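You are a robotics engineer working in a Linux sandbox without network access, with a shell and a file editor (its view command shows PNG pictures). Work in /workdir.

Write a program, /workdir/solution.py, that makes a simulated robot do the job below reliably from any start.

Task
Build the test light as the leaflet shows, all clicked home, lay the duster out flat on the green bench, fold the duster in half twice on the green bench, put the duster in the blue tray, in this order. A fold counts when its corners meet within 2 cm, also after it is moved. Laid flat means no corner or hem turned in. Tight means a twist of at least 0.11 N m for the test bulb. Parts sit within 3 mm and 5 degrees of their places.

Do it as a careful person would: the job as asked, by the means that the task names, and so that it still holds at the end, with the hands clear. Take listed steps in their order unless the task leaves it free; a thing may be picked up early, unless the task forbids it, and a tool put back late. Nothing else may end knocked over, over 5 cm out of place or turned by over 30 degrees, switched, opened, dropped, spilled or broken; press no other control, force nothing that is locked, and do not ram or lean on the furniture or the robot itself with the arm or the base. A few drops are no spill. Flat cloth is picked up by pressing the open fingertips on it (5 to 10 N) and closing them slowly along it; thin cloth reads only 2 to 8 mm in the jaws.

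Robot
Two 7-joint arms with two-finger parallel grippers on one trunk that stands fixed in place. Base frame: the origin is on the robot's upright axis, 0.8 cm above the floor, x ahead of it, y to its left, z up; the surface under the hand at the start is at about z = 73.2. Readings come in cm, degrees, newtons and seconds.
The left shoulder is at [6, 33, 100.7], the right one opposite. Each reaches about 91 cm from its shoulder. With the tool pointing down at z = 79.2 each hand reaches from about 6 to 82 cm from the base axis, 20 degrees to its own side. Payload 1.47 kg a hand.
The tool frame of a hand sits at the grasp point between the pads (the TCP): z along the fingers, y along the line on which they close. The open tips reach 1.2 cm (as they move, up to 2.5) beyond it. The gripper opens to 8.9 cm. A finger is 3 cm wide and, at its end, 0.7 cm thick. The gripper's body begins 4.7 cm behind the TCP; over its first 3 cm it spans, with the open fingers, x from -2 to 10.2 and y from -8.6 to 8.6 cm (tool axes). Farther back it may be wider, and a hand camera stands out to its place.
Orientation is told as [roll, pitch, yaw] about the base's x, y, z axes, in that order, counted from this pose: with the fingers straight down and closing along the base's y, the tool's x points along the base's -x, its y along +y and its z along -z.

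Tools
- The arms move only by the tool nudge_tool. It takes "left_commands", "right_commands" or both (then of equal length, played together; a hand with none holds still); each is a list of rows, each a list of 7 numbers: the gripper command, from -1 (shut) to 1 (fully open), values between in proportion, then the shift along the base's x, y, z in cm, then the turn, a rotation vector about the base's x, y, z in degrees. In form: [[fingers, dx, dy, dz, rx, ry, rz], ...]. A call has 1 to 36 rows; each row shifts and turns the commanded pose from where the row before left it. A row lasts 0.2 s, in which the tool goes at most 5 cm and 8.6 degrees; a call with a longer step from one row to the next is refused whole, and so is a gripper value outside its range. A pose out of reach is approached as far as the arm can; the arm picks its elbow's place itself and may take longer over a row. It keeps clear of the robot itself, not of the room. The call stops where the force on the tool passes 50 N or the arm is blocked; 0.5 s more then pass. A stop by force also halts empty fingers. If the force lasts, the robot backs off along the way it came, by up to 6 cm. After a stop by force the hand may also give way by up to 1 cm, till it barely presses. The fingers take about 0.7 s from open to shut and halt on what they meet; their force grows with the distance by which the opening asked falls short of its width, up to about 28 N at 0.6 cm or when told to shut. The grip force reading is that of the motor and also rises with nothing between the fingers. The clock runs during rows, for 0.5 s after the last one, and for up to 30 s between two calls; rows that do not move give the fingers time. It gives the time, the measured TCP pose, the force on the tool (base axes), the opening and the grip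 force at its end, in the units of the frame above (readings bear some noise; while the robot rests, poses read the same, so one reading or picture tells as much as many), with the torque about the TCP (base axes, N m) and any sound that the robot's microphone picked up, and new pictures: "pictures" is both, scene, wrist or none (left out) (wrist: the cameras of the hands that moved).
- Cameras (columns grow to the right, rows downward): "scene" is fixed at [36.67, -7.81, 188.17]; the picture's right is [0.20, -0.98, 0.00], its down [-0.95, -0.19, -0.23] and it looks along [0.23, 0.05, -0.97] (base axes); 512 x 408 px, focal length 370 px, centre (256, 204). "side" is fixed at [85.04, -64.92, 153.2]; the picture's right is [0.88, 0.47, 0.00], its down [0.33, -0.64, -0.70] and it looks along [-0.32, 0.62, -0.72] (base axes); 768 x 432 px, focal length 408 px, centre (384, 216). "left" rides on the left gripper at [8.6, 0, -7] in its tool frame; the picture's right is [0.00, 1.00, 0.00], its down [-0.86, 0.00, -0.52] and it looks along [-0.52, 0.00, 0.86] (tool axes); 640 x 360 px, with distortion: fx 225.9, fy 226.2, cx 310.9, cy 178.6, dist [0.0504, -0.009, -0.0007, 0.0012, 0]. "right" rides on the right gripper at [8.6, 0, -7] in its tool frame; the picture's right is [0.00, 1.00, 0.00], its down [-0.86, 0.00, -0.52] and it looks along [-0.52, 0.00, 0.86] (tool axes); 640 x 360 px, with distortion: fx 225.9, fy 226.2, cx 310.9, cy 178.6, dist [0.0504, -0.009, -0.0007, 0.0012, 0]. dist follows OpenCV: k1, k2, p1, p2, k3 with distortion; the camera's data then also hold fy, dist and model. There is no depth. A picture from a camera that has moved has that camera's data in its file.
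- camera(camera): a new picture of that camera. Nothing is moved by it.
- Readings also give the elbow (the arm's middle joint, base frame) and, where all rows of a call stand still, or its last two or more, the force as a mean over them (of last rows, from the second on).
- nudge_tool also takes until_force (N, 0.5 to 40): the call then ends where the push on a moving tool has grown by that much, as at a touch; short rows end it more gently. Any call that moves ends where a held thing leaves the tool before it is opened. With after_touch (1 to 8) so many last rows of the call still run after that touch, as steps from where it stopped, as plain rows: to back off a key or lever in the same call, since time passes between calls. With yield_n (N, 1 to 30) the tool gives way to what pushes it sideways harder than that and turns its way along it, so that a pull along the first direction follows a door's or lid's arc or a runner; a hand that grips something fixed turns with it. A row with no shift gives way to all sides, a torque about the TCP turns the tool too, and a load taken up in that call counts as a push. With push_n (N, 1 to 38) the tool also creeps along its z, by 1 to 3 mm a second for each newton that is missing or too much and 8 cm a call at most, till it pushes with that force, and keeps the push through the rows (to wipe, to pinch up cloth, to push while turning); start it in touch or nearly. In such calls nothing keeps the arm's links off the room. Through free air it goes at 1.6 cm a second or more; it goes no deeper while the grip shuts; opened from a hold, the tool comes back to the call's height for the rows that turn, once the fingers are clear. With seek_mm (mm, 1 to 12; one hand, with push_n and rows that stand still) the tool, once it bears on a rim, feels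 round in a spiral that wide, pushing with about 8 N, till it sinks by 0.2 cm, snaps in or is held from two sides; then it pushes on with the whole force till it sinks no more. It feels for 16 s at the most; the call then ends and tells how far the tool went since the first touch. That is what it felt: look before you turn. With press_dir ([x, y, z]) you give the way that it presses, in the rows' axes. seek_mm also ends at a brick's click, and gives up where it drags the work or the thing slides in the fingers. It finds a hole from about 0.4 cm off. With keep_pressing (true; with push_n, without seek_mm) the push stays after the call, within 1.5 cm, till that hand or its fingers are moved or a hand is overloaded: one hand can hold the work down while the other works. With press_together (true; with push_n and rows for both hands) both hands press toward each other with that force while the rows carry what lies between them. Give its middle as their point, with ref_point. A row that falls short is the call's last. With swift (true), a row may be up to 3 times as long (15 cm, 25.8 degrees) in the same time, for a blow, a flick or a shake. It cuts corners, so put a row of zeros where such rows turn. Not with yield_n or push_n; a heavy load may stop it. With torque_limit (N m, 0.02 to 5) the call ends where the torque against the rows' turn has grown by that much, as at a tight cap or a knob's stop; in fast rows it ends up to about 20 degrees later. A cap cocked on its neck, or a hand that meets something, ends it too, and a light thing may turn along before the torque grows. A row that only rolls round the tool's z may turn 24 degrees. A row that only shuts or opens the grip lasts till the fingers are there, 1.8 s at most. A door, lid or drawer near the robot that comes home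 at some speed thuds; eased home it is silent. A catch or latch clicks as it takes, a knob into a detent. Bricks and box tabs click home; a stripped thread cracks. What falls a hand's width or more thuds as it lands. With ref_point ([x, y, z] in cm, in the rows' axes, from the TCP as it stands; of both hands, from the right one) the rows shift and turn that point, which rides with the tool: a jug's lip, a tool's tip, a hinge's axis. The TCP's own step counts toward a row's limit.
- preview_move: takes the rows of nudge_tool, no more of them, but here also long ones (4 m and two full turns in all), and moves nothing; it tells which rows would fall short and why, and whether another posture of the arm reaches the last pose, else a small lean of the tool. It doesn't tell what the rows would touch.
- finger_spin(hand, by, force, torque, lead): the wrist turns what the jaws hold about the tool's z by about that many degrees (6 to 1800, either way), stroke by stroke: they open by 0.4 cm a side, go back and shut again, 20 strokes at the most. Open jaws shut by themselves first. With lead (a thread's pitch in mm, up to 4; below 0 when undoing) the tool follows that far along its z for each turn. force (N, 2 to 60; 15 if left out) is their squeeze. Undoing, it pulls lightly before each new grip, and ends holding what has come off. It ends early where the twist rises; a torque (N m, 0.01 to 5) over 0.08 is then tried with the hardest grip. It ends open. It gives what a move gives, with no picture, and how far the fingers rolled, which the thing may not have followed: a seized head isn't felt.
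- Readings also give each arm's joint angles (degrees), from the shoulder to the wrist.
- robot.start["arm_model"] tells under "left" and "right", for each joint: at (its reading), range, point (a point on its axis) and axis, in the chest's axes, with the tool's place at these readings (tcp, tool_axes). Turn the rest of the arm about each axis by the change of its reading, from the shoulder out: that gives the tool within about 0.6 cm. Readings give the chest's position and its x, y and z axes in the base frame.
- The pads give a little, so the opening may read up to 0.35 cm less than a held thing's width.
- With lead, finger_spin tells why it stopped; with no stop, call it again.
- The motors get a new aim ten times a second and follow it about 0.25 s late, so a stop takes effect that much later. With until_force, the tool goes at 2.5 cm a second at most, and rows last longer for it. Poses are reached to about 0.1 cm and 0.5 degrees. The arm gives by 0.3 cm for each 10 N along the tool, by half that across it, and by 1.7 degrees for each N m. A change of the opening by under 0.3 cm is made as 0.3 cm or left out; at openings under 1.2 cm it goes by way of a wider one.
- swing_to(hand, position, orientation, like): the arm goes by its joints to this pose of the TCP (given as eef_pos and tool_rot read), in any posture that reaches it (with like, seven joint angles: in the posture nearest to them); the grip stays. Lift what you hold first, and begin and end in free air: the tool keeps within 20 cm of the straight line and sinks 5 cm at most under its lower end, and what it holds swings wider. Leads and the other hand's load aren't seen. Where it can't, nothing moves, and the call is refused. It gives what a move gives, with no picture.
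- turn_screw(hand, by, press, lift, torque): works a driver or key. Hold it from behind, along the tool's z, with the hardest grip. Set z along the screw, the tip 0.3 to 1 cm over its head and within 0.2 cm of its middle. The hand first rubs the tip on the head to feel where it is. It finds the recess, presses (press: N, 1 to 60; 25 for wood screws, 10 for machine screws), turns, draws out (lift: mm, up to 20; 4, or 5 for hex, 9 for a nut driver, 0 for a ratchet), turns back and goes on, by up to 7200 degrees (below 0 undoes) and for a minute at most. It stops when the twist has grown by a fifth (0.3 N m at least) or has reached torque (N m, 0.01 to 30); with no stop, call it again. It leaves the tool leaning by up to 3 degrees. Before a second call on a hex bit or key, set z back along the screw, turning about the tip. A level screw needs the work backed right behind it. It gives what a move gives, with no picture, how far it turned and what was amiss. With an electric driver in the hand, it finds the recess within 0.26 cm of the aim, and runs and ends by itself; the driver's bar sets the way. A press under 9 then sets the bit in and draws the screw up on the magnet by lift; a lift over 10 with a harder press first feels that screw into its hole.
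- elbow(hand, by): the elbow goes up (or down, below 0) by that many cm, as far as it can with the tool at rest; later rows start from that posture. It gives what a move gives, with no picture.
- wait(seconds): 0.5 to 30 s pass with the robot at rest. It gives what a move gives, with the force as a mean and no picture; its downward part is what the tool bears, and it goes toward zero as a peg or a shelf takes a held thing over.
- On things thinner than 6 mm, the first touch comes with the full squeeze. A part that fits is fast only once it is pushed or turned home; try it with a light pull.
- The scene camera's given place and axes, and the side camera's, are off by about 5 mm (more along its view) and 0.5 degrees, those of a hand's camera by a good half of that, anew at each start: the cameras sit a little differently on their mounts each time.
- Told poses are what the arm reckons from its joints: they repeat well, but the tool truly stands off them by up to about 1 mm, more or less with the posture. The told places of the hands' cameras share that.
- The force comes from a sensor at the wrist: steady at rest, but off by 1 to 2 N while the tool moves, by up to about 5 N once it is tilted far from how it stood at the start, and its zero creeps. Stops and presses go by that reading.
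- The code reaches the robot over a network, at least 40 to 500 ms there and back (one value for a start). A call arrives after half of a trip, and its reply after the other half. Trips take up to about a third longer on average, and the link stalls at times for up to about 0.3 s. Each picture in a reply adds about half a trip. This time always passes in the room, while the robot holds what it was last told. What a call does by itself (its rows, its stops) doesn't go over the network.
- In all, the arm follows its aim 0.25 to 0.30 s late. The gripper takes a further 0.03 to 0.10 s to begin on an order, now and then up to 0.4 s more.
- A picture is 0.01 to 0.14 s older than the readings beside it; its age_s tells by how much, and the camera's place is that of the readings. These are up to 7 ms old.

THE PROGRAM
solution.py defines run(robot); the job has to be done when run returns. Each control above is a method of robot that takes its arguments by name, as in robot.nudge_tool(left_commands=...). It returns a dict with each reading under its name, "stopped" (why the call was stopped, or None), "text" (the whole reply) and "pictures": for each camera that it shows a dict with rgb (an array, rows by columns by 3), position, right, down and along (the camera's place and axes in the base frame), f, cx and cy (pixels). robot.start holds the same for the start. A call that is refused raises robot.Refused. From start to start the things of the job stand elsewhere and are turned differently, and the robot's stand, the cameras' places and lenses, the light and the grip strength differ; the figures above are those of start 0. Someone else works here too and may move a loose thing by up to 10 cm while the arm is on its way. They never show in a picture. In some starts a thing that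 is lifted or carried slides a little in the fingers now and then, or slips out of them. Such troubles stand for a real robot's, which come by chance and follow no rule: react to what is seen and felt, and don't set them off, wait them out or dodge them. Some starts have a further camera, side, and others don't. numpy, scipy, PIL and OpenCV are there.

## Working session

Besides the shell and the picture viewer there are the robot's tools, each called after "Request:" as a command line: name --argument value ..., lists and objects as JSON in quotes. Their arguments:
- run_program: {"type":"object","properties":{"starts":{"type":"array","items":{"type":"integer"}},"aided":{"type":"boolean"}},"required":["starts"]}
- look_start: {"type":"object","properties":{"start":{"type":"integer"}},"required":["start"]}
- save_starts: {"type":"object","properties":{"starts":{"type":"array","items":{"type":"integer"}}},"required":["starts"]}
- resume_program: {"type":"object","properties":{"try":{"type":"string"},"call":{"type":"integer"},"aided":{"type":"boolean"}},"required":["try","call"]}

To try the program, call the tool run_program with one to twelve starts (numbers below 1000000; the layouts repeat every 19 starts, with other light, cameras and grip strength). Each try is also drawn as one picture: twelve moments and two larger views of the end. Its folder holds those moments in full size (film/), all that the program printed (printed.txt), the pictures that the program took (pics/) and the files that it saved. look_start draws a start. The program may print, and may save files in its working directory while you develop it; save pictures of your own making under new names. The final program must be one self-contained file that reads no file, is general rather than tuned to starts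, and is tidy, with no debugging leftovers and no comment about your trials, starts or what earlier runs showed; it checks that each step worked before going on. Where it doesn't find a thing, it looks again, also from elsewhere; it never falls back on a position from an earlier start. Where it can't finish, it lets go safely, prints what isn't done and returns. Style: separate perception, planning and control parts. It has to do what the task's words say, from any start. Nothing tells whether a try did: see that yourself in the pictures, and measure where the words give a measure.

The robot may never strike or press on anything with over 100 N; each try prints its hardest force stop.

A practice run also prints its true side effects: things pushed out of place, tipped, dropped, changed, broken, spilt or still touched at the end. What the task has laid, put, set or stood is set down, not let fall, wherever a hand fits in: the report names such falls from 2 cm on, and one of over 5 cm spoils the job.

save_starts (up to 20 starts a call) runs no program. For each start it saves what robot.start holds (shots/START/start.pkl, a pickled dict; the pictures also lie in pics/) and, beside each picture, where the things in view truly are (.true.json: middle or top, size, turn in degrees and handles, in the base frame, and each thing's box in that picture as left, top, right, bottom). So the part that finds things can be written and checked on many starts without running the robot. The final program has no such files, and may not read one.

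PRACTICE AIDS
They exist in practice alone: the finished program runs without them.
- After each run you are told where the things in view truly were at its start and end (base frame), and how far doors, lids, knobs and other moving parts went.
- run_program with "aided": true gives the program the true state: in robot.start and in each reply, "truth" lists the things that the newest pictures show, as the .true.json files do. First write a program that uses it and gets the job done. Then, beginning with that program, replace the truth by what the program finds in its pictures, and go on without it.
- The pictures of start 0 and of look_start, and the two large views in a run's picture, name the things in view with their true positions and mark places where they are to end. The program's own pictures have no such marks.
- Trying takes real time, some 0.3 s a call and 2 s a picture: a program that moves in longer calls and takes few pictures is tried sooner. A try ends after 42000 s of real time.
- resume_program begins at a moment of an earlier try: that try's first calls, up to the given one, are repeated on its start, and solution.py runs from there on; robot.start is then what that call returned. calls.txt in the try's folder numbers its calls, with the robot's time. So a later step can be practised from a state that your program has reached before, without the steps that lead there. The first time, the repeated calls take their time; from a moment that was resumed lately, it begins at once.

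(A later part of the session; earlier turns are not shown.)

View /workdir/m.png

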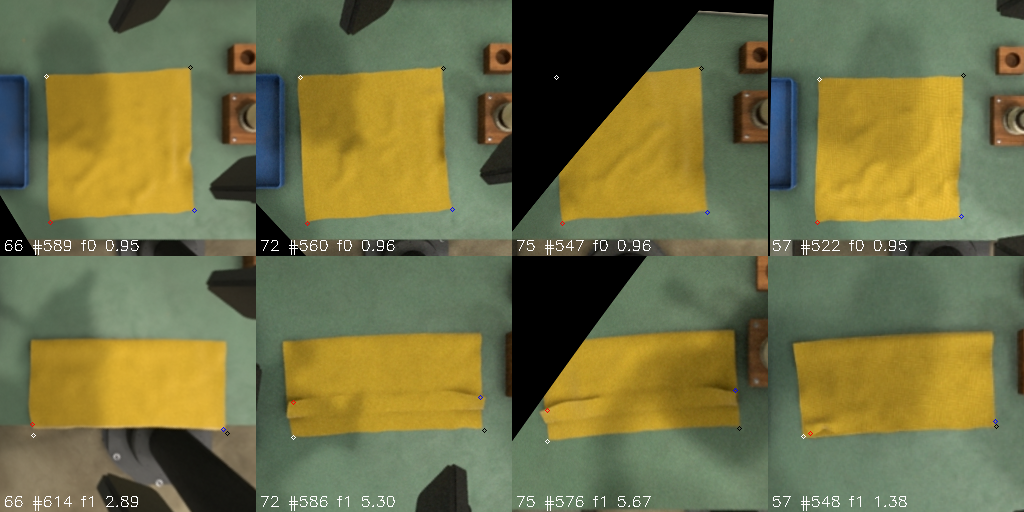

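```bash
cd /workdir && cat > dev/z.py <<'E'
# stepwise landing with the corners' true places and pictures
def peek(t,tag):
    vs=[h.view() for h in t.hands]; o=[]
    for h in t.hands: p=apply(h.pose,[0,0,2.45]); o+=[p.round(1),round(180-tilt_of(h.pose)),*(near(h,1 if len(vs)>1 else 4)-[*p[:2],0]).round(1),'|']
    log('   ',tag,*o); cv2.imwrite('shot%03d_l.png'%_N[0],cv2.resize(vs[-1].rgb[0:360,110:510,::-1],(222,200),interpolation=cv2.INTER_AREA))
_g=Team.glide
def gl(t,P,W,step):
    if step<1: return _g(t,P,W,step)
    peek(t,'a')
    for i in range(len(P)):
        _g(t,P[i:i+1],W[i:i+1],step)
        if i<len(P)-1: peek(t,i)
Team.glide=gl
E
echo "LIMIT[0]=400; STOP=1; RESUME={72:'141_start72/c560'}" > dev/v.py; ./build.sh dev/trace.py dev/x1.py dev/z.py dev/v.py
```

```text
(no output)
```

Request:
resume_program --try "141_start72" --call 560 --aided true

```text
start 72: the program ran to its end; ended at 1110 s after 56 calls; force stops 0; side effects: none; picture: runs/142_start72/film.png
truly, at the start (base frame, cm): skirt ring middle [40.3, -15.8, 75.3], turned 154.0 degrees; bulb holder middle [47.6, -14.9, 76.4], turned 41.0 degrees; test bulb middle [71.5, -17.4, 76.3], turned -80.0 degrees; switch module middle [42.3, 3.6, 75.5], turned 33.0 degrees; fuse bridge middle [72.3, 3.3, 75.1], turned 74.0 degrees; pilot neon middle [53.0, -0.2, 75.1], turned -151.0 degrees; probe terminal middle [78.1, 6.5, 75.1], turned 135.0 degrees; duster middle [60.0, 13.0, 76.5], its own corners [[52.0, 18.4, 74.4], [55.0, 9.6, 74.5], [57.7, 8.0, 79.2], [62.5, 18.9, 74.4]], 23% lying open; green bench top [68.7, -27.0, 74.4], turned -97.0 degrees; blue tray top [62.6, 47.8, 74.8], turned -97.0 degrees; solder reel middle [53.9, -37.3, 78.7], turned -97.0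 degrees; folded beige shorts middle [50.4, -39.4, 76.8], turned -96.0 degrees; folded beige shorts middle [48.3, -40.7, 75.1], turned -98.0 degrees; red tape middle [46.5, -44.9, 78.6], turned -97.0 degrees
truly, at the end (base frame, cm): skirt ring middle [59.1, -2.0, 79.3], turned -132.0 degrees; bulb holder middle [59.1, -2.0, 78.6], turned 114.0 degrees; test bulb middle [59.1, -2.0, 82.3], turned 77.0 degrees; switch module middle [58.5, -7.6, 77.7], turned -97.0 degrees; fuse bridge middle [59.8, -13.1, 77.7], turned -97.0 degrees; pilot neon middle [56.1, -10.8, 77.6], turned -87.0 degrees; probe terminal middle [55.7, -13.8, 77.8], turned -67.0 degrees; duster middle [58.0, 18.5, 74.5], its own corners [[53.0, 32.7, 74.5], [49.9, 5.8, 74.5], [49.9, 5.4, 74.4], [53.1, 32.6, 74.4]], 51% lying open; green bench top [68.7, -27.0, 74.4], turned -97.0 degrees; blue tray top [62.6, 47.8, 74.8], turned -97.0 degrees; red tape middle [46.5, -44.9, 78.6], turned -97.0 degrees; folded beige shorts middle [50.4, -39.4, 76.8], turned -96.0 degrees; solder reel middle [53.9, -37.3, 78.7], turned -97.0 degrees; folded beige shorts middle [48.3, -40.7, 75.1], turned -98.0 degrees; blue tray middle [62.6, 47.8, 75.8], turned -97.0 degrees; dish middle [71.6, -45.4, 75.5], turned -97.0 degrees
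```

```bash
cd /workdir; ./lg.sh 142 14 200; python dev/shots.py 142 _l
```

```text
look 72 #6 f0 0.95 v2 1 a0.96 -6.6 27.8 
 at edge #14 -24.1 43.8 -0.3 -24.1 16.6 -0.2 3.6 4.8
 plan l+-10:0/20:10>18 r+0:0/25:10>30 w0 c8
 scoop #18 l 0.16 0.16 y42 z 3.5 2.8
 hem #25 -9. 27. -1.2 -1.6 -0.6 -1.1 true -1.9 11.9 -0.0 -0.7 -15.2 -0.0 0.8 0. 1.2 -0.5 0.1 0.3
 a  3.4 38.8 12.7 11 -0.2 0.8 14.  |  3.4 14.6 12.7 18 -0.6 -0.5 14.7 |
 0 -2.1 37.4 8.8 15 -0.4 0.9 10.1 | -1.5 13.3 8.8 24 -0.8 -0.5 10.7 |
 1 -6. 37.5 5.  18 -0.4 0.8 6.3 | -5.5 13.2 5.  30 -1. -0.4 6.8 |
 2 -8. 37.5 2.5 18 -0.4 0.8 3.8 | -7.5 13.2 2.5 30 -1.1 -0.5 4.3 |
 3 -8.2 37.5 1.  18 -0.5 0.8 2.3 | -7.7 13.2 0.9 30 -1.1 -0.5 2.8 |
 4 -8.8 37.5 1.2 18 -0.8 1.1 1.9 | -8.3 13.2 1.4 30 -1.1 -1.1 2.2 |
 5 -9.8 37.5 1.5 18 -0.4 1.3 -0.  | -9.4 13.3 1.9 30 -0.8 -1.5 0.  |
look 72 #52 f1 0.41 v21 1 a1.00 -3.2 25.5 13.2 13.4 27.4 27.6 -7.1 -7.0 -7.0 -7.0 13.4 -13.7 -14.1 13.3 0.1 0.1 -0.0 -0.0
```

View /workdir/m.png

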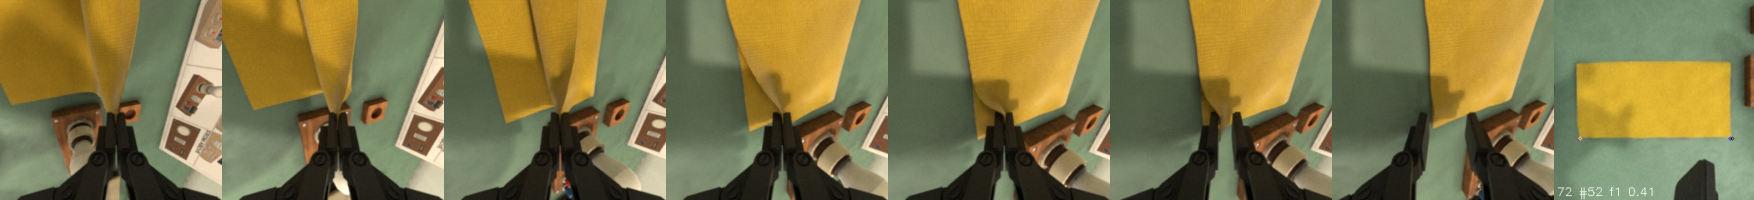

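```bash
cd /workdir && cat > /tmp/e.py <<'E'
import sys; sys.path.insert(0,'dev'); from ed import *
s=open('dev/fold1.py').read()
i=s.index('def real'); j=s.index("if __name__")
s=s[:i]+'''def real(k):
    C,S=setup(k%19); F=sorted(glob.glob('runs/12[03]_start%d/c*.state'%k)+glob.glob('runs/135_start%d/c*.state'%(k+38))) if k<19 else sorted(glob.glob('runs/*_start%d/c[0-9][0-9][0-9].state'%k))[:1]
    if F:
        d=pickle.load(open(F[-1],'rb')); S.low,S.high,S.clutter,S.tray=d['low'],d['high'],d['clutter'],d['tray']
        for h,x in zip(C.hands,d['hands']): h.frame=x[0]
    return C,S
'''+s[j:]
open('dev/fold1.py','w').write(s)
E
python /tmp/e.py; ./build.sh; python dev/why5.py 58 39 64 45 2>&1 | cut -c1-170 | head -40; python - <<'E'
import sys; sys.path.insert(0,'/workdir/dev'); import os; os.chdir('/workdir'); from fold1 import *
for k in (58,39,64,45): C,S=real(k); print(k,S.low,S.high,S.tray[:2,3],C.left.shoulder,C.right.shoulder)
E
```

```text
58 --- {}
Traceback (most recent call last):
  File "/workdir/dev/why5.py", line 12, in <module>
    P.best=best; P.carry=carry; print(k,ds(P.first_fold(27.4,1.3)),dict(N))
                                           ~~~~~~~~~~~~^^^^^^^^^^
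  File "/workdir/dev/lib.py", line 1402, in first_fold
    carries.append(self.carry(pair, y, BACK, [(7, 4), (12, 10)], approach, landings, roomy=2))
                   ~~~~~~~~~~^^^^^^^^^^^^^^^^^^^^^^^^^^^^^^^^^^^^^^^^^^^^^^^^^^^^^^^^^^^^^^^^
TypeError: carry() got an unexpected keyword argument 'roomy'
58 [-22.5 -60. ] [49.5 69. ] [-2.5 54.5] [-36.03  39.2   27.19] [-40.56 -26.68  27.31]
39 [-22.5 -60. ] [49.5 69. ] [-2.56 54.5 ] [-41.02  14.13  26.76] [-45.57 -51.64  26.9 ]
64 [-22.6 -60. ] [49.5 67.5] [-2.5  54.44] [-37.    50.87  27.42] [-49.16 -14.01  27.39]
45 [-22.8 -60. ] [50.5 69.5] [-2.75 54.38] [-37.22  50.54  26.82] [-49.12 -13.98  27.01]
```

```bash
cd /workdir && grep " f0 " runs/141_start64/log.txt | cut -c6- | sed "s/  */ /g; s/[][,'()]//g; s/look 64 //; s/ f0//" | tr '\n' ';'; python dev/tile.py "runs/141_start64/top0[3-9].png" 7
```

```text
#535 0.32 v88 0 a0.31  1.5 29.2 ;#544 0.50 v89 0 a0.49  5.8 32.  ;#553 0.67 v90 0 a0.66 -7.5 23.  ;#565 0.68 v92 0 a0.67  1.6 19.9 ;#577 0.96 v94 1 a0.97 -5.1 27.5 ;#598 0.96 v97 0 a0.95 -10.3 22.8 ;#607 0.97 v98 0 a0.98  0.9 29.3 ;#616 0.98 v99 0 a0.99 -4.4 23.7 ;#628 0.97 v101 0 a0.98  1.7 22.3 ;#640 0.98 v103 0 a0.99 -4.3 28.3 ;#649 0.98 v104 0 a0.98  1.1 29.7 ;#658 0.98 v105 0 a0.99 -4.3 23.6 ;#670 0.97 v107 0 a0.98  1.8 22.4 ;#682 0.98 v109 0 a0.99 -4.4 28.4 ;#691 0.98 v110 0 a0.98  0.8 29.8 ;#700 0.98 v111 0 a0.99 -4.3 23.6 ;#712 0.97 v113 0 a0.98  1.9 22.4 ;#724 0.98 v115 0 a0.99 -4.2 28.3 ;#733 0.98 v116 0 a0.99  1. 29.9 ;#742 0.98 v117 0 a0.99 -4.3 23.5 ;#754 0.97 v119 0 a0.98  2.1 22.3 ;#767 0.98 v121 0 a0.99 -4.5 28.4 ;#776 0.98 v122 0 a0.98  1. 29.8 ;#785 0.98 v123 0 a0.99 -4.2 23.6 ;#797 0.97 v125 0 a0.98  2. 22.4 ;#809 0.98 v127 0 a0.99 -4.3 28.4 ;#818 0.98 v128 0 a0.99  1.3 29.8 ;#827 0.98 v129 0 a0.99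 -4.2 23.8 ;#839 0.98 v131 0 a0.98  2.1 22.3 ;
```

View /workdir/m.png

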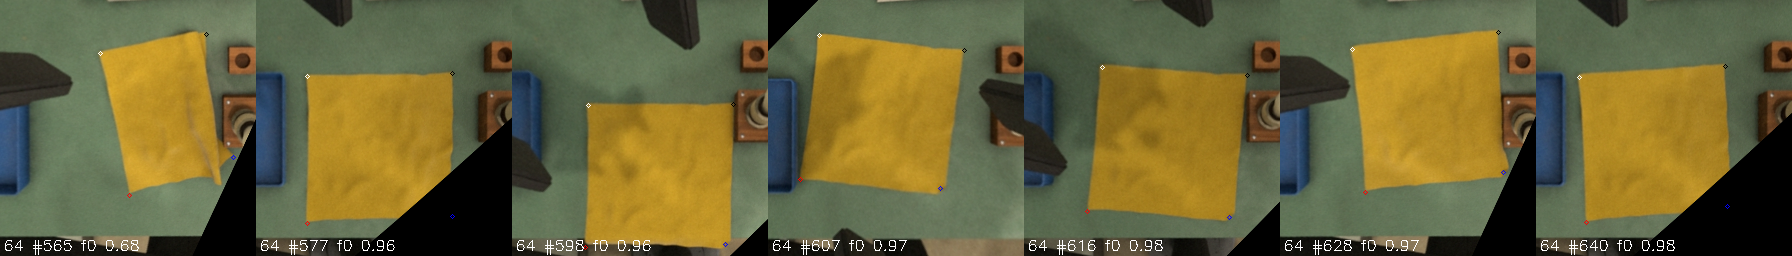

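Request:
save_starts --starts '[58,77,96,115,134,153,78,79,80,81,82,83,84,85,86,87,88,89,90,92]'

```text
shots/58: start.pkl, pics/000_scene.true.json, pics/000_right.true.json, pics/000_left.true.json, pics/000_side.true.json
shots/77: start.pkl, pics/000_scene.true.json, pics/000_right.true.json, pics/000_left.true.json, pics/000_side.true.json
shots/96: start.pkl, pics/000_scene.true.json, pics/000_right.true.json, pics/000_left.true.json, pics/000_side.true.json
shots/115: start.pkl, pics/000_scene.true.json, pics/000_right.true.json, pics/000_left.true.json, pics/000_side.true.json
shots/134: start.pkl, pics/000_scene.true.json, pics/000_right.true.json, pics/000_left.true.json, pics/000_side.true.json
shots/153: start.pkl, pics/000_scene.true.json, pics/000_right.true.json, pics/000_left.true.json, pics/000_side.true.json
shots/78: start.pkl, pics/000_scene.true.json, pics/000_right.true.json, pics/000_left.true.json, pics/000_side.true.json
shots/79: start.pkl, pics/000_scene.true.json, pics/000_right.true.json, pics/000_left.true.json, pics/000_side.true.json
shots/80: start.pkl, pics/000_scene.true.json, pics/000_right.true.json, pics/000_left.true.json, pics/000_side.true.json
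shots/81: start.pkl, pics/000_scene.true.json, pics/000_right.true.json, pics/000_left.true.json, pics/000_side.true.json
shots/82: start.pkl, pics/000_scene.true.json, pics/000_right.true.json, pics/000_left.true.json, pics/000_side.true.json
shots/83: start.pkl, pics/000_scene.true.json, pics/000_right.true.json, pics/000_left.true.json, pics/000_side.true.json
shots/84: start.pkl, pics/000_scene.true.json, pics/000_right.true.json, pics/000_left.true.json, pics/000_side.true.json
shots/85: start.pkl, pics/000_scene.true.json, pics/000_right.true.json, pics/000_left.true.json, pics/000_side.true.json
shots/86: start.pkl, pics/000_scene.true.json, pics/000_right.true.json, pics/000_left.true.json, pics/000_side.true.json
shots/87: start.pkl, pics/000_scene.true.json, pics/000_right.true.json, pics/000_left.true.json, pics/000_side.true.json
shots/88: start.pkl, pics/000_scene.true.json, pics/000_right.true.json, pics/000_left.true.json, pics/000_side.true.json
shots/89: start.pkl, pics/000_scene.true.json, pics/000_right.true.json, pics/000_left.true.json, pics/000_side.true.json
shots/90: start.pkl, pics/000_scene.true.json, pics/000_right.true.json, pics/000_left.true.json, pics/000_side.true.json
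shots/92: start.pkl, pics/000_scene.true.json, pics/000_right.true.json, pics/000_left.true.json, pics/000_side.true.json
```

```bash
cd /workdir && python - <<'E'
import sys; sys.path.insert(0,'/workdir/dev'); import os; from fold1 import *
import collections; D=collections.defaultdict(dict)
for d in glob.glob('shots/*'):
    k=int(d.split('/')[1])
    try: F=true_frame(shot_truth(k))
    except Exception as e: continue
    D[k%19][k]=F
for f in glob.glob('runs/1[2-4]*_start*/c*.state'):
    k=int(f.split('start')[1].split('/')[0])
    if k not in D[k%19]:
        try: D[k%19][k]=pickle.load(open(f,'rb'))['hands'][0][0]
        except Exception: pass
for l in sorted(D):
    G=collections.defaultdict(list)
    for k,F in sorted(D[l].items()):
        p=apply(inverse(F),[6,33,100.7])[:2]; key=next((q for q in G if length(p-q)<1.5),tuple(p.round())); G[key].append(k)
    print(l,*['%d,%d:%s'%(*q,v) for q,v in G.items()])
v=loadv(glob.glob('runs/141_start64/v/098_*')[0]); d=Outline.find([v],'yellow',.15,(-26,-10),(30,67)); print(np.diff([d.spans(a) for a in d.axes()])[...,0],[d.sharpness[length(d.points-c)<.6].max() for c in d.corners().reshape(4,2)])
cv2.imwrite('m.png',np.hstack([v.sample(v.rgb,at_height(grid(c-4,c+3.99,1/25),.1))[::-1,::-1,::-1][:200,:200] for c in d.corners().reshape(4,2)]))
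E
```

```text
0 -55,37:[0, 19, 38, 57, 1900]
1 -41,14:[1, 20, 39, 115, 134] -36,39:[58, 96, 153] -56,29:[77]
2 -46,33:[2, 40, 78]
3 -69,33:[3, 22, 79, 1903] -49,43:[60]
4 -49,45:[4, 42, 80]
5 -42,38:[5, 43, 62, 81]
6 -46,45:[6, 44, 82]
7 -37,51:[7, 45, 64] -47,51:[83]
8 -46,40:[8, 46, 84]
9 -57,25:[9, 66, 85]
10 -55,35:[10, 86]
11 -53,39:[11, 49, 87]
12 -38,51:[12, 50, 88]
13 -49,36:[13, 51, 70, 89]
14 -52,52:[14, 52, 71, 90]
15 -57,33:[15, 72]
16 -39,31:[16, 54, 73, 92]
17 -54,45:[17, 36, 1917]
18 -57,42:[18, 75]
[[27.01 26.73 26.88 27.01 27.22 27.48]
 [27.37 27.01 26.88 27.08 27.4  27.35]] [np.float64(0.43993636220693566), np.float64(0.22513922839425504), np.float64(0.3794749467633667), np.float64(0.3953858455643058)]
```

View /workdir/m.png

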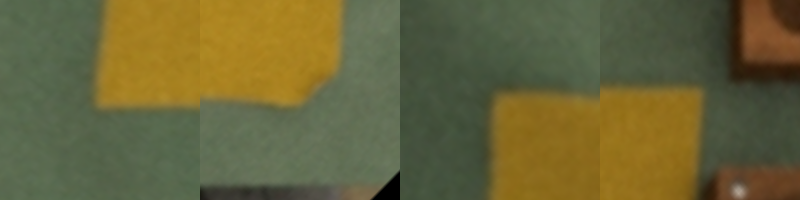

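```bash
cd /workdir && cat > /tmp/e.py <<'E'
import sys; sys.path.insert(0,'dev'); from ed import *
sub('55','''    To spare its arm, the hand may dip with a `roll` to the left, and shut with another roll and less of a `lean`.
''','''    To spare its arm, the hand may dip with a `roll` to the left, `plough` along the hem to the left,
    and shut with another roll and less of a `lean`.
''')
sub('55','''    last_lean: float

    OPENINGS, RELEASE = (8.8, 8.8, 8.8, 8.8, 8.8, 2.6, 1.3, 0, 0)''','''    last_lean: float
    plough: float

    OPENINGS, RELEASE = (8.8, 8.8, 8.8, 8.8, 8.8, 2.6, 2.6, 1.3, 0, 0)''')
sub('55','(10 - self.last_lean) / 8','(10 - self.last_lean) / 8\n        self.cost += self.plough / 2')
sub('55','''        tips = hem + at_height(runs * along + self.aside * left, 0) + heights * UP''','''        asides = self.aside - self.plough * (np.arange(len(runs))[:, None] < dipping + bool(dipping))
        tips = hem + at_height(runs * along + asides * left, 0) + heights * UP''')
sub('55','edge, edge, 2.65, 2.9,','edge, edge, 2.65, 2.65, 2.9,')
sub('55','-0.7, 1.3, 1.3, 1.3, 1.3, 1.4','-0.7, 1.3, 1.3, 1.3, 1.3, 1.3, 1.4')
sub('55','*[self.last_lean] * 4]','*[self.last_lean] * 5]')
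sub('55','(25, 20, 15), (10, 0, -12))','(25, 20, 15), (10, 0, -12), (0,))')
E
python /tmp/e.py; cat > dev/force.py <<'E'
def force(L,R):
    def scoops(P,hand,y,aside=0):
        s=Scoop(hand,aside,*(L if hand.side=='left' else R))
        if np.isfinite(P.spaces[hand].strain(hand,s.taking((P.edge,y,0),BACK))).all(): yield s
    FoldPlanner.scoops=scoops
E
cat > dev/z2.py <<'E'
def peek(t,tag):
    vs=[h.view() for h in t.hands]; o=[]
    for h in t.hands: p=apply(h.pose,[0,0,2.45]); o+=[p.round(1),*corners(h.frame)[[np.argmin(length(corners(h.frame)-[-24,40 if h.side=='left' else 10,0]))]].round(1),'|']
    log('   ',tag,*o); cv2.imwrite('shot%03d_l.png'%_N[0],cv2.resize(vs[0].rgb[0:360,110:510,::-1],(222,200),interpolation=cv2.INTER_AREA))
_g=Team.glide
def gl(t,P,W,step):
    if step>1 or len(W)<5: return _g(t,P,W,step)
    for a,b in ((0,3),(3,4),(4,5),(5,9)): _g(t,P[a:b],W[a:b],step); peek(t,b)
Team.glide=gl
E
echo "LIMIT[0]=400; STOP=1; RESUME={10:'074_start10/c101'}; force((1,0,0,25,0,11),(1,0,0,25,10,0))" > dev/v.py; ./build.sh dev/trace.py dev/x1.py dev/z2.py dev/force.py dev/v.py
```

```text
(no output)
```

Request:
resume_program --try "074_start10" --call 101 --aided true

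```text
start 10: the program ran to its end; ended at 204 s after 7 calls; force stops 0; side effects: none; picture: runs/144_start10/film.png
truly, at the start (base frame, cm): skirt ring middle [42.9, -14.4, 73.9], turned -165.0 degrees; bulb holder middle [73.3, -5.7, 75.0], turned 55.0 degrees; test bulb middle [46.6, 0.5, 75.0], turned 160.0 degrees; switch module middle [69.5, -13.2, 74.2], turned 115.0 degrees; fuse bridge middle [62.4, 3.1, 73.7], turned 36.0 degrees; pilot neon middle [49.5, -9.0, 73.7], turned 156.0 degrees; probe terminal middle [60.5, -23.7, 73.7], turned 92.0 degrees; duster middle [54.9, 20.9, 74.7], its own corners [[49.1, 29.4, 73.1], [50.1, 19.6, 73.2], [55.7, 14.1, 75.4], [60.2, 25.5, 73.1]], 30% lying open; green bench top [65.2, -29.4, 73.0], turned -98.0 degrees; blue tray top [61.2, 45.5, 73.4], turned -98.0 degrees; solder reel middle [50.1, -39.3, 77.4], turned -98.0 degrees; folded beige shorts middle [46.5, -41.3, 75.4], turned -97.0 degrees; folded beige shorts middle [44.5, -42.5, 73.8], turned -100.0 degrees; leaflet middle [89.4, -8.0, 86.3], turned -93.0 degrees; red tape middle [42.4, -46.7, 77.2], turned -98.0 degrees; dish middle [67.5, -47.9, 74.1], turned -98.0 degrees
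truly, at the end (base frame, cm): skirt ring middle [42.9, -14.4, 73.9], turned -165.0 degrees; bulb holder middle [73.3, -5.7, 75.0], turned 55.0 degrees; test bulb middle [47.5, -0.3, 75.0], turned -90.0 degrees; switch module middle [69.5, -13.2, 74.2], turned 115.0 degrees; fuse bridge middle [63.0, 1.5, 73.7], turned 1.0 degrees; pilot neon middle [49.5, -9.0, 73.7], turned 156.0 degrees; probe terminal middle [60.5, -23.7, 73.7], turned 92.0 degrees; duster middle [54.1, 19.7, 73.1], its own corners [[41.2, 34.5, 73.1], [39.8, 7.0, 73.2], [66.3, 5.2, 73.5], [68.3, 32.3, 73.2]], 97% lying open; green bench top [65.2, -29.4, 73.0], turned -98.0 degrees; blue tray top [61.2, 45.5, 73.4], turned -98.0 degrees; red tape middle [42.4, -46.7, 77.2], turned -98.0 degrees; folded beige shorts middle [46.5, -41.3, 75.4], turned -97.0 degrees; solder reel middle [50.1, -39.3, 77.4], turned -98.0 degrees; folded beige shorts middle [44.5, -42.5, 73.8], turned -100.0 degrees; dish middle [67.5, -47.9, 74.1], turned -98.0 degrees; grey shorts middle [45.4, -83.5, 76.4], its own corners (two of the hem, then the upper outer ends) [[41.1, -81.8, 73.2], [40.1, -94.8, 73.2], [50.4, -96.2, 73.6], [55.1, -81.9, 73.3]], the middle of its top edge [46.4, -91.3, 73.2], 18% lying open
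The duster: the hands can't reach its corners; looking again.
```

```bash
cd /workdir; ./lg.sh 143 14 200; python dev/shots.py 143 _l
```

```text
cut: '/workdir/runs/143*/log.txt': No such file or directory
Traceback (most recent call last):
  File "/workdir/dev/shots.py", line 11, in <module>
    w=max(r.shape[1] for r in rows); cv2.imwrite('/workdir/m.png',np.vstack([np.pad(r,((0,0),(0,w-r.shape[1]),(0,0))) for r in rows]))
ValueError: max() iterable argument is empty
```

View /workdir/m.png

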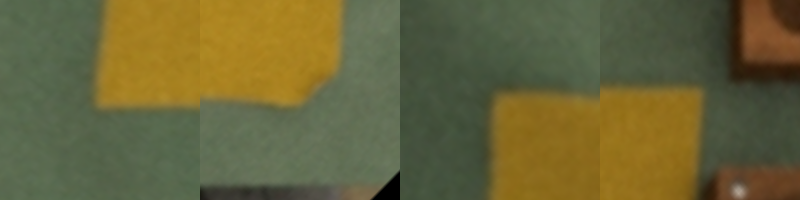

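```bash
cd /workdir && cat > /tmp/a.py <<'E'
import sys; sys.path.insert(0,'dev'); from fold1 import *
exec(open('dev/force.py').read())
C,S=setup(10); d=pickle.load(open('runs/074_start10/c101.state','rb')); S.low,S.high,S.clutter,S.tray=d['low'],d['high'],d['clutter'],d['tray']; S.poses={KIT[i]:P for i,P in d['poses'].items()}
for L,R in itertools.product([(1,0,0,25,0,11),(1,-10,0,20,0,11),(1,-10,0,20,0,8)],[(1,0,0,25,10,0),(-1,0,0,25,10,0)]):
    force(L,R); print(L,R,ds(FoldPlanner(S,C.hands).first_fold(27.4,1.3)))
print(gripper_boxes(8.8).round(1).tolist())
E
python /tmp/a.py
```

```text
(1, 0, 0, 25, 0, 11) (1, 0, 0, 25, 10, 0) ---
(1, 0, 0, 25, 0, 11) (-1, 0, 0, 25, 10, 0) ---
(1, -10, 0, 20, 0, 11) (1, 0, 0, 25, 10, 0) ---
(1, -10, 0, 20, 0, 11) (-1, 0, 0, 25, 10, 0) ---
(1, -10, 0, 20, 0, 8) (1, 0, 0, 25, 10, 0) l+-10,0/20,0>12 r+0,0/25,10>30 -19,27 w0 c16
(1, -10, 0, 20, 0, 8) (-1, 0, 0, 25, 10, 0) ---
[[[-1.6, 4.4, -2.7], [1.6, 5.1, 1.3]], [[-0.9, 4.4, -2.7], [0.9, 5.6, 0.4]], [[-1.4, 4.4, -3.9], [1.4, 6.8, -2.6]], [[-1.3, 2.6, -8.5], [1.3, 8.6, -3.9]], [[-3.4, -1.0, -26.0], [3.4, 5.1, -4.3]], [[-6.0, -1.0, -26.0], [5.0, 3.5, -7.4]], [[5.0, -1.0, -12.0], [11.8, 1.9, -6.0]]]
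```

```bash
cd /workdir && echo "LIMIT[0]=400; STOP=1; RESUME={10:'074_start10/c101'}; force((1,-10,0,20,0,8),(1,0,0,25,10,0))" > dev/v.py; ./build.sh dev/trace.py dev/x1.py dev/z2.py dev/force.py dev/v.py; cat > last.sh <<'E'
#!/bin/bash
# last.sh [lines] [shot pattern]
R=$(basename $(ls -d /workdir/runs/* | tail -1) | cut -d_ -f1); /workdir/lg.sh $R ${1:-14} 200; [ -n "$2" ] && python /workdir/dev/shots.py $R $2; true
E
chmod +x last.sh
```

```text
(no output)
```

Request:
resume_program --try "074_start10" --call 101 --aided true

```text
start 10: the program ran to its end; ended at 204 s after 7 calls; force stops 0; side effects: none; picture: runs/145_start10/film.png
truly, at the start (base frame, cm): skirt ring middle [42.9, -14.4, 73.9], turned -165.0 degrees; bulb holder middle [73.3, -5.7, 75.0], turned 55.0 degrees; test bulb middle [46.6, 0.5, 75.0], turned 160.0 degrees; switch module middle [69.5, -13.2, 74.2], turned 115.0 degrees; fuse bridge middle [62.4, 3.1, 73.7], turned 36.0 degrees; pilot neon middle [49.5, -9.0, 73.7], turned 156.0 degrees; probe terminal middle [60.5, -23.7, 73.7], turned 92.0 degrees; duster middle [54.9, 20.9, 74.7], its own corners [[49.1, 29.4, 73.1], [50.1, 19.6, 73.2], [55.7, 14.1, 75.4], [60.2, 25.5, 73.1]], 30% lying open; green bench top [65.2, -29.4, 73.0], turned -98.0 degrees; blue tray top [61.2, 45.5, 73.4], turned -98.0 degrees; solder reel middle [50.1, -39.3, 77.4], turned -98.0 degrees; folded beige shorts middle [46.5, -41.3, 75.4], turned -97.0 degrees; folded beige shorts middle [44.5, -42.5, 73.8], turned -100.0 degrees; leaflet middle [89.4, -8.0, 86.3], turned -93.0 degrees; red tape middle [42.4, -46.7, 77.2], turned -98.0 degrees; dish middle [67.5, -47.9, 74.1], turned -98.0 degrees
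truly, at the end (base frame, cm): skirt ring middle [42.9, -14.4, 73.9], turned -165.0 degrees; bulb holder middle [73.3, -5.7, 75.0], turned 55.0 degrees; test bulb middle [47.5, -0.3, 75.0], turned -90.0 degrees; switch module middle [69.5, -13.2, 74.2], turned 115.0 degrees; fuse bridge middle [63.0, 1.5, 73.7], turned 1.0 degrees; pilot neon middle [49.5, -9.0, 73.7], turned 156.0 degrees; probe terminal middle [60.5, -23.7, 73.7], turned 92.0 degrees; duster middle [54.1, 19.7, 73.1], its own corners [[41.2, 34.5, 73.1], [39.8, 7.0, 73.2], [66.3, 5.2, 73.5], [68.3, 32.3, 73.2]], 97% lying open; green bench top [65.2, -29.4, 73.0], turned -98.0 degrees; blue tray top [61.2, 45.5, 73.4], turned -98.0 degrees; red tape middle [42.4, -46.7, 77.2], turned -98.0 degrees; folded beige shorts middle [46.5, -41.3, 75.4], turned -97.0 degrees; solder reel middle [50.1, -39.3, 77.4], turned -98.0 degrees; folded beige shorts middle [44.5, -42.5, 73.8], turned -100.0 degrees; dish middle [67.5, -47.9, 74.1], turned -98.0 degrees; grey shorts middle [45.4, -83.5, 76.4], its own corners (two of the hem, then the upper outer ends) [[41.1, -81.8, 73.2], [40.1, -94.8, 73.2], [50.4, -96.2, 73.6], [55.1, -81.9, 73.3]], the middle of its top edge [46.4, -91.3, 73.2], 18% lying open
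The duster: the hands can't reach its corners; looking again.
```

```bash
cd /workdir && ./last.sh 14 _l
```

```text
look 10 #3 f0 0.97 v1 1 a0.98 -5.7 28.5 
PRINT #3 The duster: the hands cant reach its corners; looking again.
```

View /workdir/m.png

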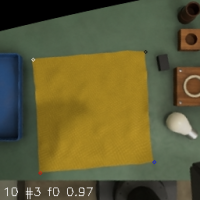

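```bash
cd /workdir && cat > dev/v.py <<'E'
LIMIT[0]=400; STOP=1; RESUME={10:'074_start10/c101'}
def scoops(P,hand,y,aside=0):
    if abs(y-27)<1.6: yield Scoop(hand,aside,*((1,-10,0,20,0,11) if hand.side=='left' else (-1,0,0,25,10,0)))
FoldPlanner.scoops=scoops; keep_apart=lambda s:True
FoldPlanner.best=lambda P,h,o,c,*a:(o[0],np.min(c))
E
./build.sh dev/trace.py dev/x1.py dev/z2.py dev/v.py
```

```text
(no output)
```

Request:
resume_program --try "074_start10" --call 101 --aided true

```text
start 10: the program ran to its end; ended at 248 s after 31 calls; force stops 0; side effects: none; picture: runs/146_start10/film.png
truly, at the start (base frame, cm): skirt ring middle [42.9, -14.4, 73.9], turned -165.0 degrees; bulb holder middle [73.3, -5.7, 75.0], turned 55.0 degrees; test bulb middle [46.6, 0.5, 75.0], turned 160.0 degrees; switch module middle [69.5, -13.2, 74.2], turned 115.0 degrees; fuse bridge middle [62.4, 3.1, 73.7], turned 36.0 degrees; pilot neon middle [49.5, -9.0, 73.7], turned 156.0 degrees; probe terminal middle [60.5, -23.7, 73.7], turned 92.0 degrees; duster middle [54.9, 20.9, 74.7], its own corners [[49.1, 29.4, 73.1], [50.1, 19.6, 73.2], [55.7, 14.1, 75.4], [60.2, 25.5, 73.1]], 30% lying open; green bench top [65.2, -29.4, 73.0], turned -98.0 degrees; blue tray top [61.2, 45.5, 73.4], turned -98.0 degrees; solder reel middle [50.1, -39.3, 77.4], turned -98.0 degrees; folded beige shorts middle [46.5, -41.3, 75.4], turned -97.0 degrees; folded beige shorts middle [44.5, -42.5, 73.8], turned -100.0 degrees; leaflet middle [89.4, -8.0, 86.3], turned -93.0 degrees; red tape middle [42.4, -46.7, 77.2], turned -98.0 degrees; dish middle [67.5, -47.9, 74.1], turned -98.0 degrees
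truly, at the end (base frame, cm): skirt ring middle [42.9, -14.4, 73.9], turned -165.0 degrees; bulb holder middle [73.3, -5.7, 75.0], turned 55.0 degrees; test bulb middle [47.5, -0.3, 75.0], turned -90.0 degrees; switch module middle [69.5, -13.2, 74.2], turned 115.0 degrees; fuse bridge middle [63.0, 1.5, 73.7], turned 1.0 degrees; pilot neon middle [49.5, -9.0, 73.7], turned 156.0 degrees; probe terminal middle [60.5, -23.7, 73.7], turned 92.0 degrees; duster middle [49.0, 18.4, 73.1], its own corners [[37.5, 33.9, 72.2], [34.3, 7.0, 74.4], [60.3, 3.1, 73.5], [64.1, 30.0, 73.2]], 98% lying open; green bench top [65.2, -29.4, 73.0], turned -98.0 degrees; blue tray top [61.2, 45.5, 73.4], turned -98.0 degrees; blue tray middle [61.2, 45.5, 74.4], turned -98.0 degrees
The duster: its hem wasn't caught well; looking again.
```

```bash
cd /workdir && ./last.sh 14 _l
```

```text
look 10 #3 f0 0.97 v1 1 a0.98 -5.7 28.5 
 at edge #11 -24. 40.4 -0.6 -24. 13.1 -0.  4.3 3.6
 plan l+-10:0/20:0>30 r-0:0/25:10>30 w0 c11
 3 -18.2 27.7 1.1 -24.2 40.3 0.1 | -18.3 14.6 1.2 -22.9 13.3 2.3 |
 4 -20.2 27.8 1.3 -24.2 40. 0.2 | -20.3 14.6 1.6 -20.7 13.4 2.2 |
 5 -20.2 38.9 1.3 -23.9 40.3 -0.6 | -20.2 14.5 1.6 -20.7 13.4 2.3 |
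 9 -20.7 38.9 1.4 -24.2 40. -0.7 | -20.7 14.6 1.4 -20.7 13.7 1.9 |
PRINT #27 The duster: its hem wasnt caught well; looking again.
```

View /workdir/m.png

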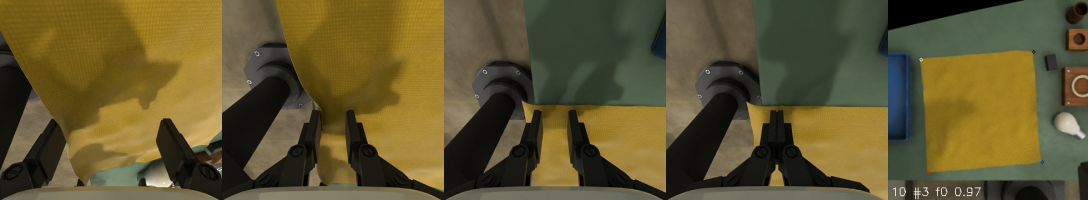

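```bash
cd /workdir && cat > /tmp/e.py <<'E'
import sys; sys.path.insert(0,'dev'); from ed import *
sub('55','''    To spare its arm, the hand may dip with a `roll` to the left, `plough` along the hem to the left,
    and shut with another roll and less of a `lean`.
''','''    To spare its arm, the hand may dip with a `roll` to the left, and shut with another roll and less of a `lean`.
    A rolled hand dips deeper with a `yaw` that brings its lower finger to the low side.
''')
sub('55','''    plough: float

    OPENINGS, RELEASE = (8.8, 8.8, 8.8, 8.8, 8.8, 2.6, 2.6, 1.3, 0, 0)''','''    yaw: float

    OPENINGS, RELEASE = (8.8, 8.8, 8.8, 8.8, 2.6, 1.3, 0, 0)''')
sub('55','\n        self.cost += self.plough / 2','\n        self.cost += abs(self.yaw) / 15')
block('55','    def poses(self','    def landing(self','''    def attitude(self, along, lean, roll, way_up=1, yaw=0):
        left = way_up * heading(bearing(along) + 90)
        return turn(at_height(-way_up * lean * left, 0)) @ attitude(bearing(self.facing * left) + yaw, roll * left)

    def poses(self, hem, along, stations, way_up=1, dipping=0):
        """The tool poses for stations: the lower fingertip's run from the hem along the duster, its height, lean and opening."""
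        runs, heights, leans, openings = np.transpose(stations)[..., None]
        rotations = np.array([self.attitude(along, lean, self.roll, way_up, self.yaw) for lean in leans[:dipping]]
                             + [self.attitude(along, lean, self.last_roll, way_up) for lean in leans[dipping:]])
        across = rotations[:, :, 1] * np.sign(rotations[0, :2, 1] @ along)
        runs = runs - PAD_HALF_WIDTH * np.abs(rotations[:, None, :2, 0] @ along)
        tips = hem + at_height(runs * along + way_up * self.aside * heading(bearing(along) + 90), 0) + heights * UP
        return tips_at(tips + across * openings / 2, rotations, openings)

    @cached_property
    def dip(self):
        """How far the lower fingertip gets below the bench's top while the upper one stays above it."""
        return min(np.abs(self.attitude(BACK, self.lean, self.roll, yaw=self.yaw)[2, :2]) @ (-PAD_HALF_WIDTH, FULL_OPENING) - 0.35, 2.3)

    def taking(self, hem, along, onward=()):
        """The poses that take the hem and go on through the runs and heights."""
        edge = OVERHANG - 0.3
        touch = min(self.dip * heading(self.lean)[1], edge)
        runs = -0.8, touch - 0.3, edge, edge + 0.3, 2.65, 2.9, 3.4, 3.5
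        heights = 1.6, -self.dip, min(1.4 * (edge - touch + 0.3) - self.dip, 1), 1.3, 1.3, 1.3, 1.3, 1.4
        stations = zip(runs, heights, [self.last_lean, self.lean, self.lean, min(self.lean, 14), *[self.last_lean] * 4], self.OPENINGS)
        return self.poses(hem, along, [*stations, *((*station, min(self.last_lean, 0), 0) for station in onward)], dipping=4)

''')
sub('55','BACK)[4::4]','BACK)[3::4]')
sub('80','[6, 5, 4, 0]','[5, 4, 3, 0]',0)
E
python /tmp/e.py; cat > dev/z3.py <<'E'
# repeated scoops with variants
def cc(F): C=corners(F); return [C[np.argmin(length(C-[-24,y,0]))].round(1) for y in (40,10)]
def fold_first(f,duster):
    global OVERHANG
    if not VAR: raise Done
    OVERHANG,L,R=VAR.pop(0); nr=duster.corners()[0]; w=length(nr[0]-nr[1]); team,f.cell.parked=Team(*f.cell.hands),[]; F=f.hand.frame
    S=[Scoop(h,s*(w/2-1.6),*p) for h,s,p in zip(team.hands,(1,-1),(L,R))]; start=np.array([f.scene.low[0]-OVERHANG,27,0])
    presses=[s.pressing(at_height(nr.mean(0),0),heading(bearing(nr[0]-nr[1])-90)) for s in S]
    for h,p in zip(team.hands,presses): h.travel(f.scene.space(),raised(p,4),TUG_OPENING)
    team.slide([presses,[s.pressing(start,BACK) for s in S]]); team.move(raised(team.poses,2.5))
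    T=np.stack([s.taking(start,BACK) for s in S],1); team.move(T[0],opening=FULL_OPENING); f.hand.view(); log(OVERHANG,L,R,'dip',*['%.1f'%s.dip for s in S],*cc(F))
    team.move(T[1],step=2); _G(team,T[2:],Scoop.OPENINGS[2:],.8); f.hand.view(); log('    ',*[(h.opening,apply(inverse(h.pose),c).round(1).tolist()) for h,c in zip(team.hands,cc(F))])
    for h in team.hands: h.raise_elbow()
    Ld=np.stack([s.landing(start+[0,0,0],BACK,1,20,[]) for s in S],1); _G(team,Ld[2:],Scoop.RELEASE[2:],1.4)
    P=[[s.pressing(start+[x,0,0],BACK) for s in S] for x in (1,5)]; team.move(raised(np.array(P[0]),3),opening=TUG_OPENING); _S(team,P); team.move(raised(team.poses,6))
_G=Team.glide; _S=Team.slide; Folder.fold_first=fold_first; is_flat=lambda d:True
_log=log
def log(*a):
    if not any(w in str(a[0]) for w in ('scoop','at edge','look','elbow')): _log(*a)
E
cat > dev/v.py <<'E'
LIMIT[0]=900; STOP=1; RESUME={10:'074_start10/c101'}
VAR=[(1.3,(-1,24,0,15,-12,0),(1,0,0,25,10,0)),(1.3,(1,25,0,0,-12,50),(-1,0,0,20,10,0)),(1.3,(1,30,0,-10,-12,60),(-1,10,0,20,10,0)),(1.7,(1,25,0,0,-12,50),(-1,0,0,25,10,0)),(1.7,(1,-10,0,20,10,0),(1,0,0,15,10,0))]
E
./build.sh dev/trace.py dev/x1.py dev/z3.py dev/v.py; python - <<'E'
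import sys; sys.path.insert(0,'/workdir/dev'); from fold1 import *
exec(open('dev/v.py').read()); C,S=setup(10); P=FoldPlanner(S,C.hands)
for o,L,R in VAR:
    s=[Scoop(h,k*12.1,*p) for h,k,p in zip(C.hands,(1,-1),(L,R))]; print(keep_apart(s),[(round(x.dip,1),P.spaces[x.hand].clearance(x.taking((P.edge,27,0),BACK),8.8).min().round(1),P.spaces[x.hand].strain(x.hand,x.taking((P.edge,27,0),BACK)).max().round()) for x in s])
E
```

```text
False [(np.float64(1.3), np.float32(2.8), np.float64(0.0)), (2.3, np.float32(0.7), np.float64(0.0))]
True [(np.float64(2.1), np.float32(0.8), np.float64(inf)), (2.3, np.float32(1.6), np.float64(inf))]
True [(np.float64(2.1), np.float32(-0.3), np.float64(inf)), (2.3, np.float32(0.8), np.float64(inf))]
True [(np.float64(2.1), np.float32(0.8), np.float64(inf)), (2.3, np.float32(0.7), np.float64(inf))]
True [(2.3, np.float32(0.8), np.float64(0.0)), (np.float64(1.9), np.float32(3.0), np.float64(0.0))]
```

```bash
cd /workdir && cat > /tmp/a.py <<'E'
import sys; sys.path.insert(0,'/workdir/dev'); from fold1 import *
for k in (58,64,50,73,62,10):
    C,S=real(k); P=FoldPlanner(S,C.hands); h=C.left; sp=P.spaces[h]; R=[]
    O=[Scoop(h,12.4,f,r,0,l,-12,y) for f,r,l,y in itertools.product((1,-1),range(-40,41,8),(20,15,8,0,-10),(-60,-40,-20,0,20,40,60)) if r*y>=0]
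    O=[s for s in O if s.dip>1.2 and s.attitude(BACK,s.lean,s.roll,yaw=s.yaw)[2,1]*s.attitude(BACK,s.lean,s.roll,yaw=s.yaw)[0,1]>0]
    for y in (23.5,30):
        T=np.array([s.taking((P.edge,y,0),BACK)[1:4] for s in O]); c=sp.strain(h,T.reshape(-1,4,4)).reshape(len(O),-1).max(1)
        for s,t,x in zip(O,T,c):
            if np.isfinite(x) and sp.clearance(t,8.8).min()>.3: R.append((round(x+abs(s.roll)/10+abs(s.yaw)/20+6*(2.3-s.dip)),y,s.facing,s.roll,s.lean,s.yaw,round(float(s.dip),1),*h.arm.solve(h.frame@t[:1])[0][0,[3,5]].round().astype(int).tolist()))
    print(k,len(R),*sorted(R)[:4],[r for r in sorted(R) if r[5]>30][:2] if k==10 else '')
E
python /tmp/a.py
```

```text
58 0 
64 8 (9, 23.5, -1, 24, 8, 20, 1.5, 166, 37) (9, 23.5, -1, 24, 15, 0, 1.3, 165, 38) (10, 23.5, -1, 24, 0, 40, 1.5, 167, 38) (11, 23.5, -1, 24, -10, 60, 1.4, 166, 42) 
50 11 (9, 23.5, -1, 24, 8, 20, 1.5, 165, 40) (9, 23.5, -1, 24, 15, 0, 1.3, 164, 41) (10, 23.5, -1, 24, 0, 40, 1.5, 165, 42) (11, 23.5, -1, 24, -10, 60, 1.4, 164, 46) 
73 7 (5, 30, 1, -16, 15, -20, 2.3, 177, 25) (8, 30, 1, -16, 15, 0, 1.5, 174, 27) (9, 30, 1, -24, 8, -20, 1.5, 170, 36) (9, 30, 1, -24, 15, 0, 1.3, 169, 37) 
62 16 (7, 23.5, -1, 24, 0, 60, 2.3, 178, 31) (7, 30, 1, -24, 0, -60, 2.3, 177, 32) (8, 30, 1, -16, 15, 0, 1.5, 177, 19) (10, 23.5, -1, 24, 8, 20, 1.5, 175, 29) 
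10 139 (1, 23.5, -1, 8, 20, 0, 2.3, 150, 5) (1, 23.5, 1, -8, 20, 0, 2.3, 151, 6) (1, 30, 1, -8, 20, 0, 2.3, 152, 9) (2, 23.5, 1, -8, 20, -20, 2.3, 152, 6) [(4, 23.5, -1, 16, 15, 40, 2.3, 157, 13), (4, 23.5, -1, 16, 20, 40, 2.3, 157, 14)]
```

```bash
cd /workdir && cat > /tmp/e.py <<'E'
import sys; sys.path.insert(0,'dev'); from ed import *
sub('55','''    A rolled hand dips deeper with a `yaw` that brings its lower finger to the low side.
''','')
sub('55','''    yaw: float

    OPENINGS''','''
    OPENINGS''')
sub('55','\n        self.cost += abs(self.yaw) / 15','')
block('55','    def attitude(self','    def landing(self','''    def poses(self, hem, along, stations, way_up=1, dipping=0):
        """The tool poses for stations: the lower fingertip's run from the hem along the duster, its height, lean and opening."""
        runs, heights, leans, openings = np.transpose(stations)[..., None]
        left, rolls = way_up * heading(bearing(along) + 90), [self.roll] * dipping + [self.last_roll] * len(runs)
        rotations = np.array([turn(at_height(-way_up * lean * left, 0)) @ attitude(bearing(self.facing * left), roll * left)
                              for lean, roll in zip(leans, rolls)])
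        across = rotations[:, :, 1] * np.sign(rotations[0, :2, 1] @ along)
        tips = hem + at_height(runs * along + self.aside * left, 0) + heights * UP
        return tips_at(tips + across * openings / 2, rotations, openings)

    def taking(self, hem, along, onward=()):
        """The poses that take the hem and go on through the runs and heights."""
        dip = min(FULL_OPENING * heading(self.lean)[1] - PAD_HALF_WIDTH * abs(heading(self.roll)[1]) - 0.35, 2.3)
        edge = OVERHANG - 0.3
        low = min(dip * heading(self.lean)[1], edge) - 0.3
        runs = -0.8, low, edge, edge + 0.3, 2.65, 2.9, 3.4, 3.5
        heights = 1.6, -dip, min(1.4 * (edge - low) - dip, 1), 1.3, 1.3, 1.3, 1.3, 1.4
        stations = zip(runs, heights, [max(self.last_lean, 0), self.lean, self.lean, 14, *[self.last_lean] * 4], self.OPENINGS)
        return self.poses(hem, along, [*stations, *((*station, min(self.last_lean, 0), 0) for station in onward)], dipping=4)

''')
sub('dev/z3.py',"'dip',*['%.1f'%s.dip for s in S],","")
E
python /tmp/e.py; cat > dev/v.py <<'E'
LIMIT[0]=900; STOP=1; RESUME={10:'074_start10/c101'}
VAR=[(o,(1,-24,0,15,-12),(1,0,0,l,10)) for o,l in ((1.3,25),(1.7,25),(1.0,25),(1.3,15),(1.5,20))]
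E
./build.sh dev/trace.py dev/x1.py dev/z3.py dev/v.py; cat > /tmp/a.py <<'E'
import sys; sys.path.insert(0,'/workdir/dev'); from fold1 import *
for k in (58,64,73):
    C,S=real(k); P=FoldPlanner(S,C.hands)
    for inset in (1.3,3,5,7,9): print(k,inset,[(s.facing,s.roll,s.lean,s.last_lean,round(s.cost)) for s in P.scoops(C.left,23.5,13.7-inset)][:3])
E
python /tmp/a.py
```

```text
Traceback (most recent call last):
  File "/tmp/a.py", line 4, in <module>
    for inset in (1.3,3,5,7,9): print(k,inset,[(s.facing,s.roll,s.lean,s.last_lean,round(s.cost)) for s in P.scoops(C.left,23.5,13.7-inset)][:3])
                                                                                                           ~~~~~~~~^^^^^^^^^^^^^^^^^^^^^^^^
  File "/workdir/dev/lib.py", line 1343, in scoops
    offers = [Scoop(hand, aside, facing, roll, roll * is_far, *leans) for facing, roll, *leans in ways]
              ~~~~~^^^^^^^^^^^^^^^^^^^^^^^^^^^^^^^^^^^^^^^^^^^^^^^^^^
TypeError: Scoop.__init__() takes 8 positional arguments but 9 were given
```

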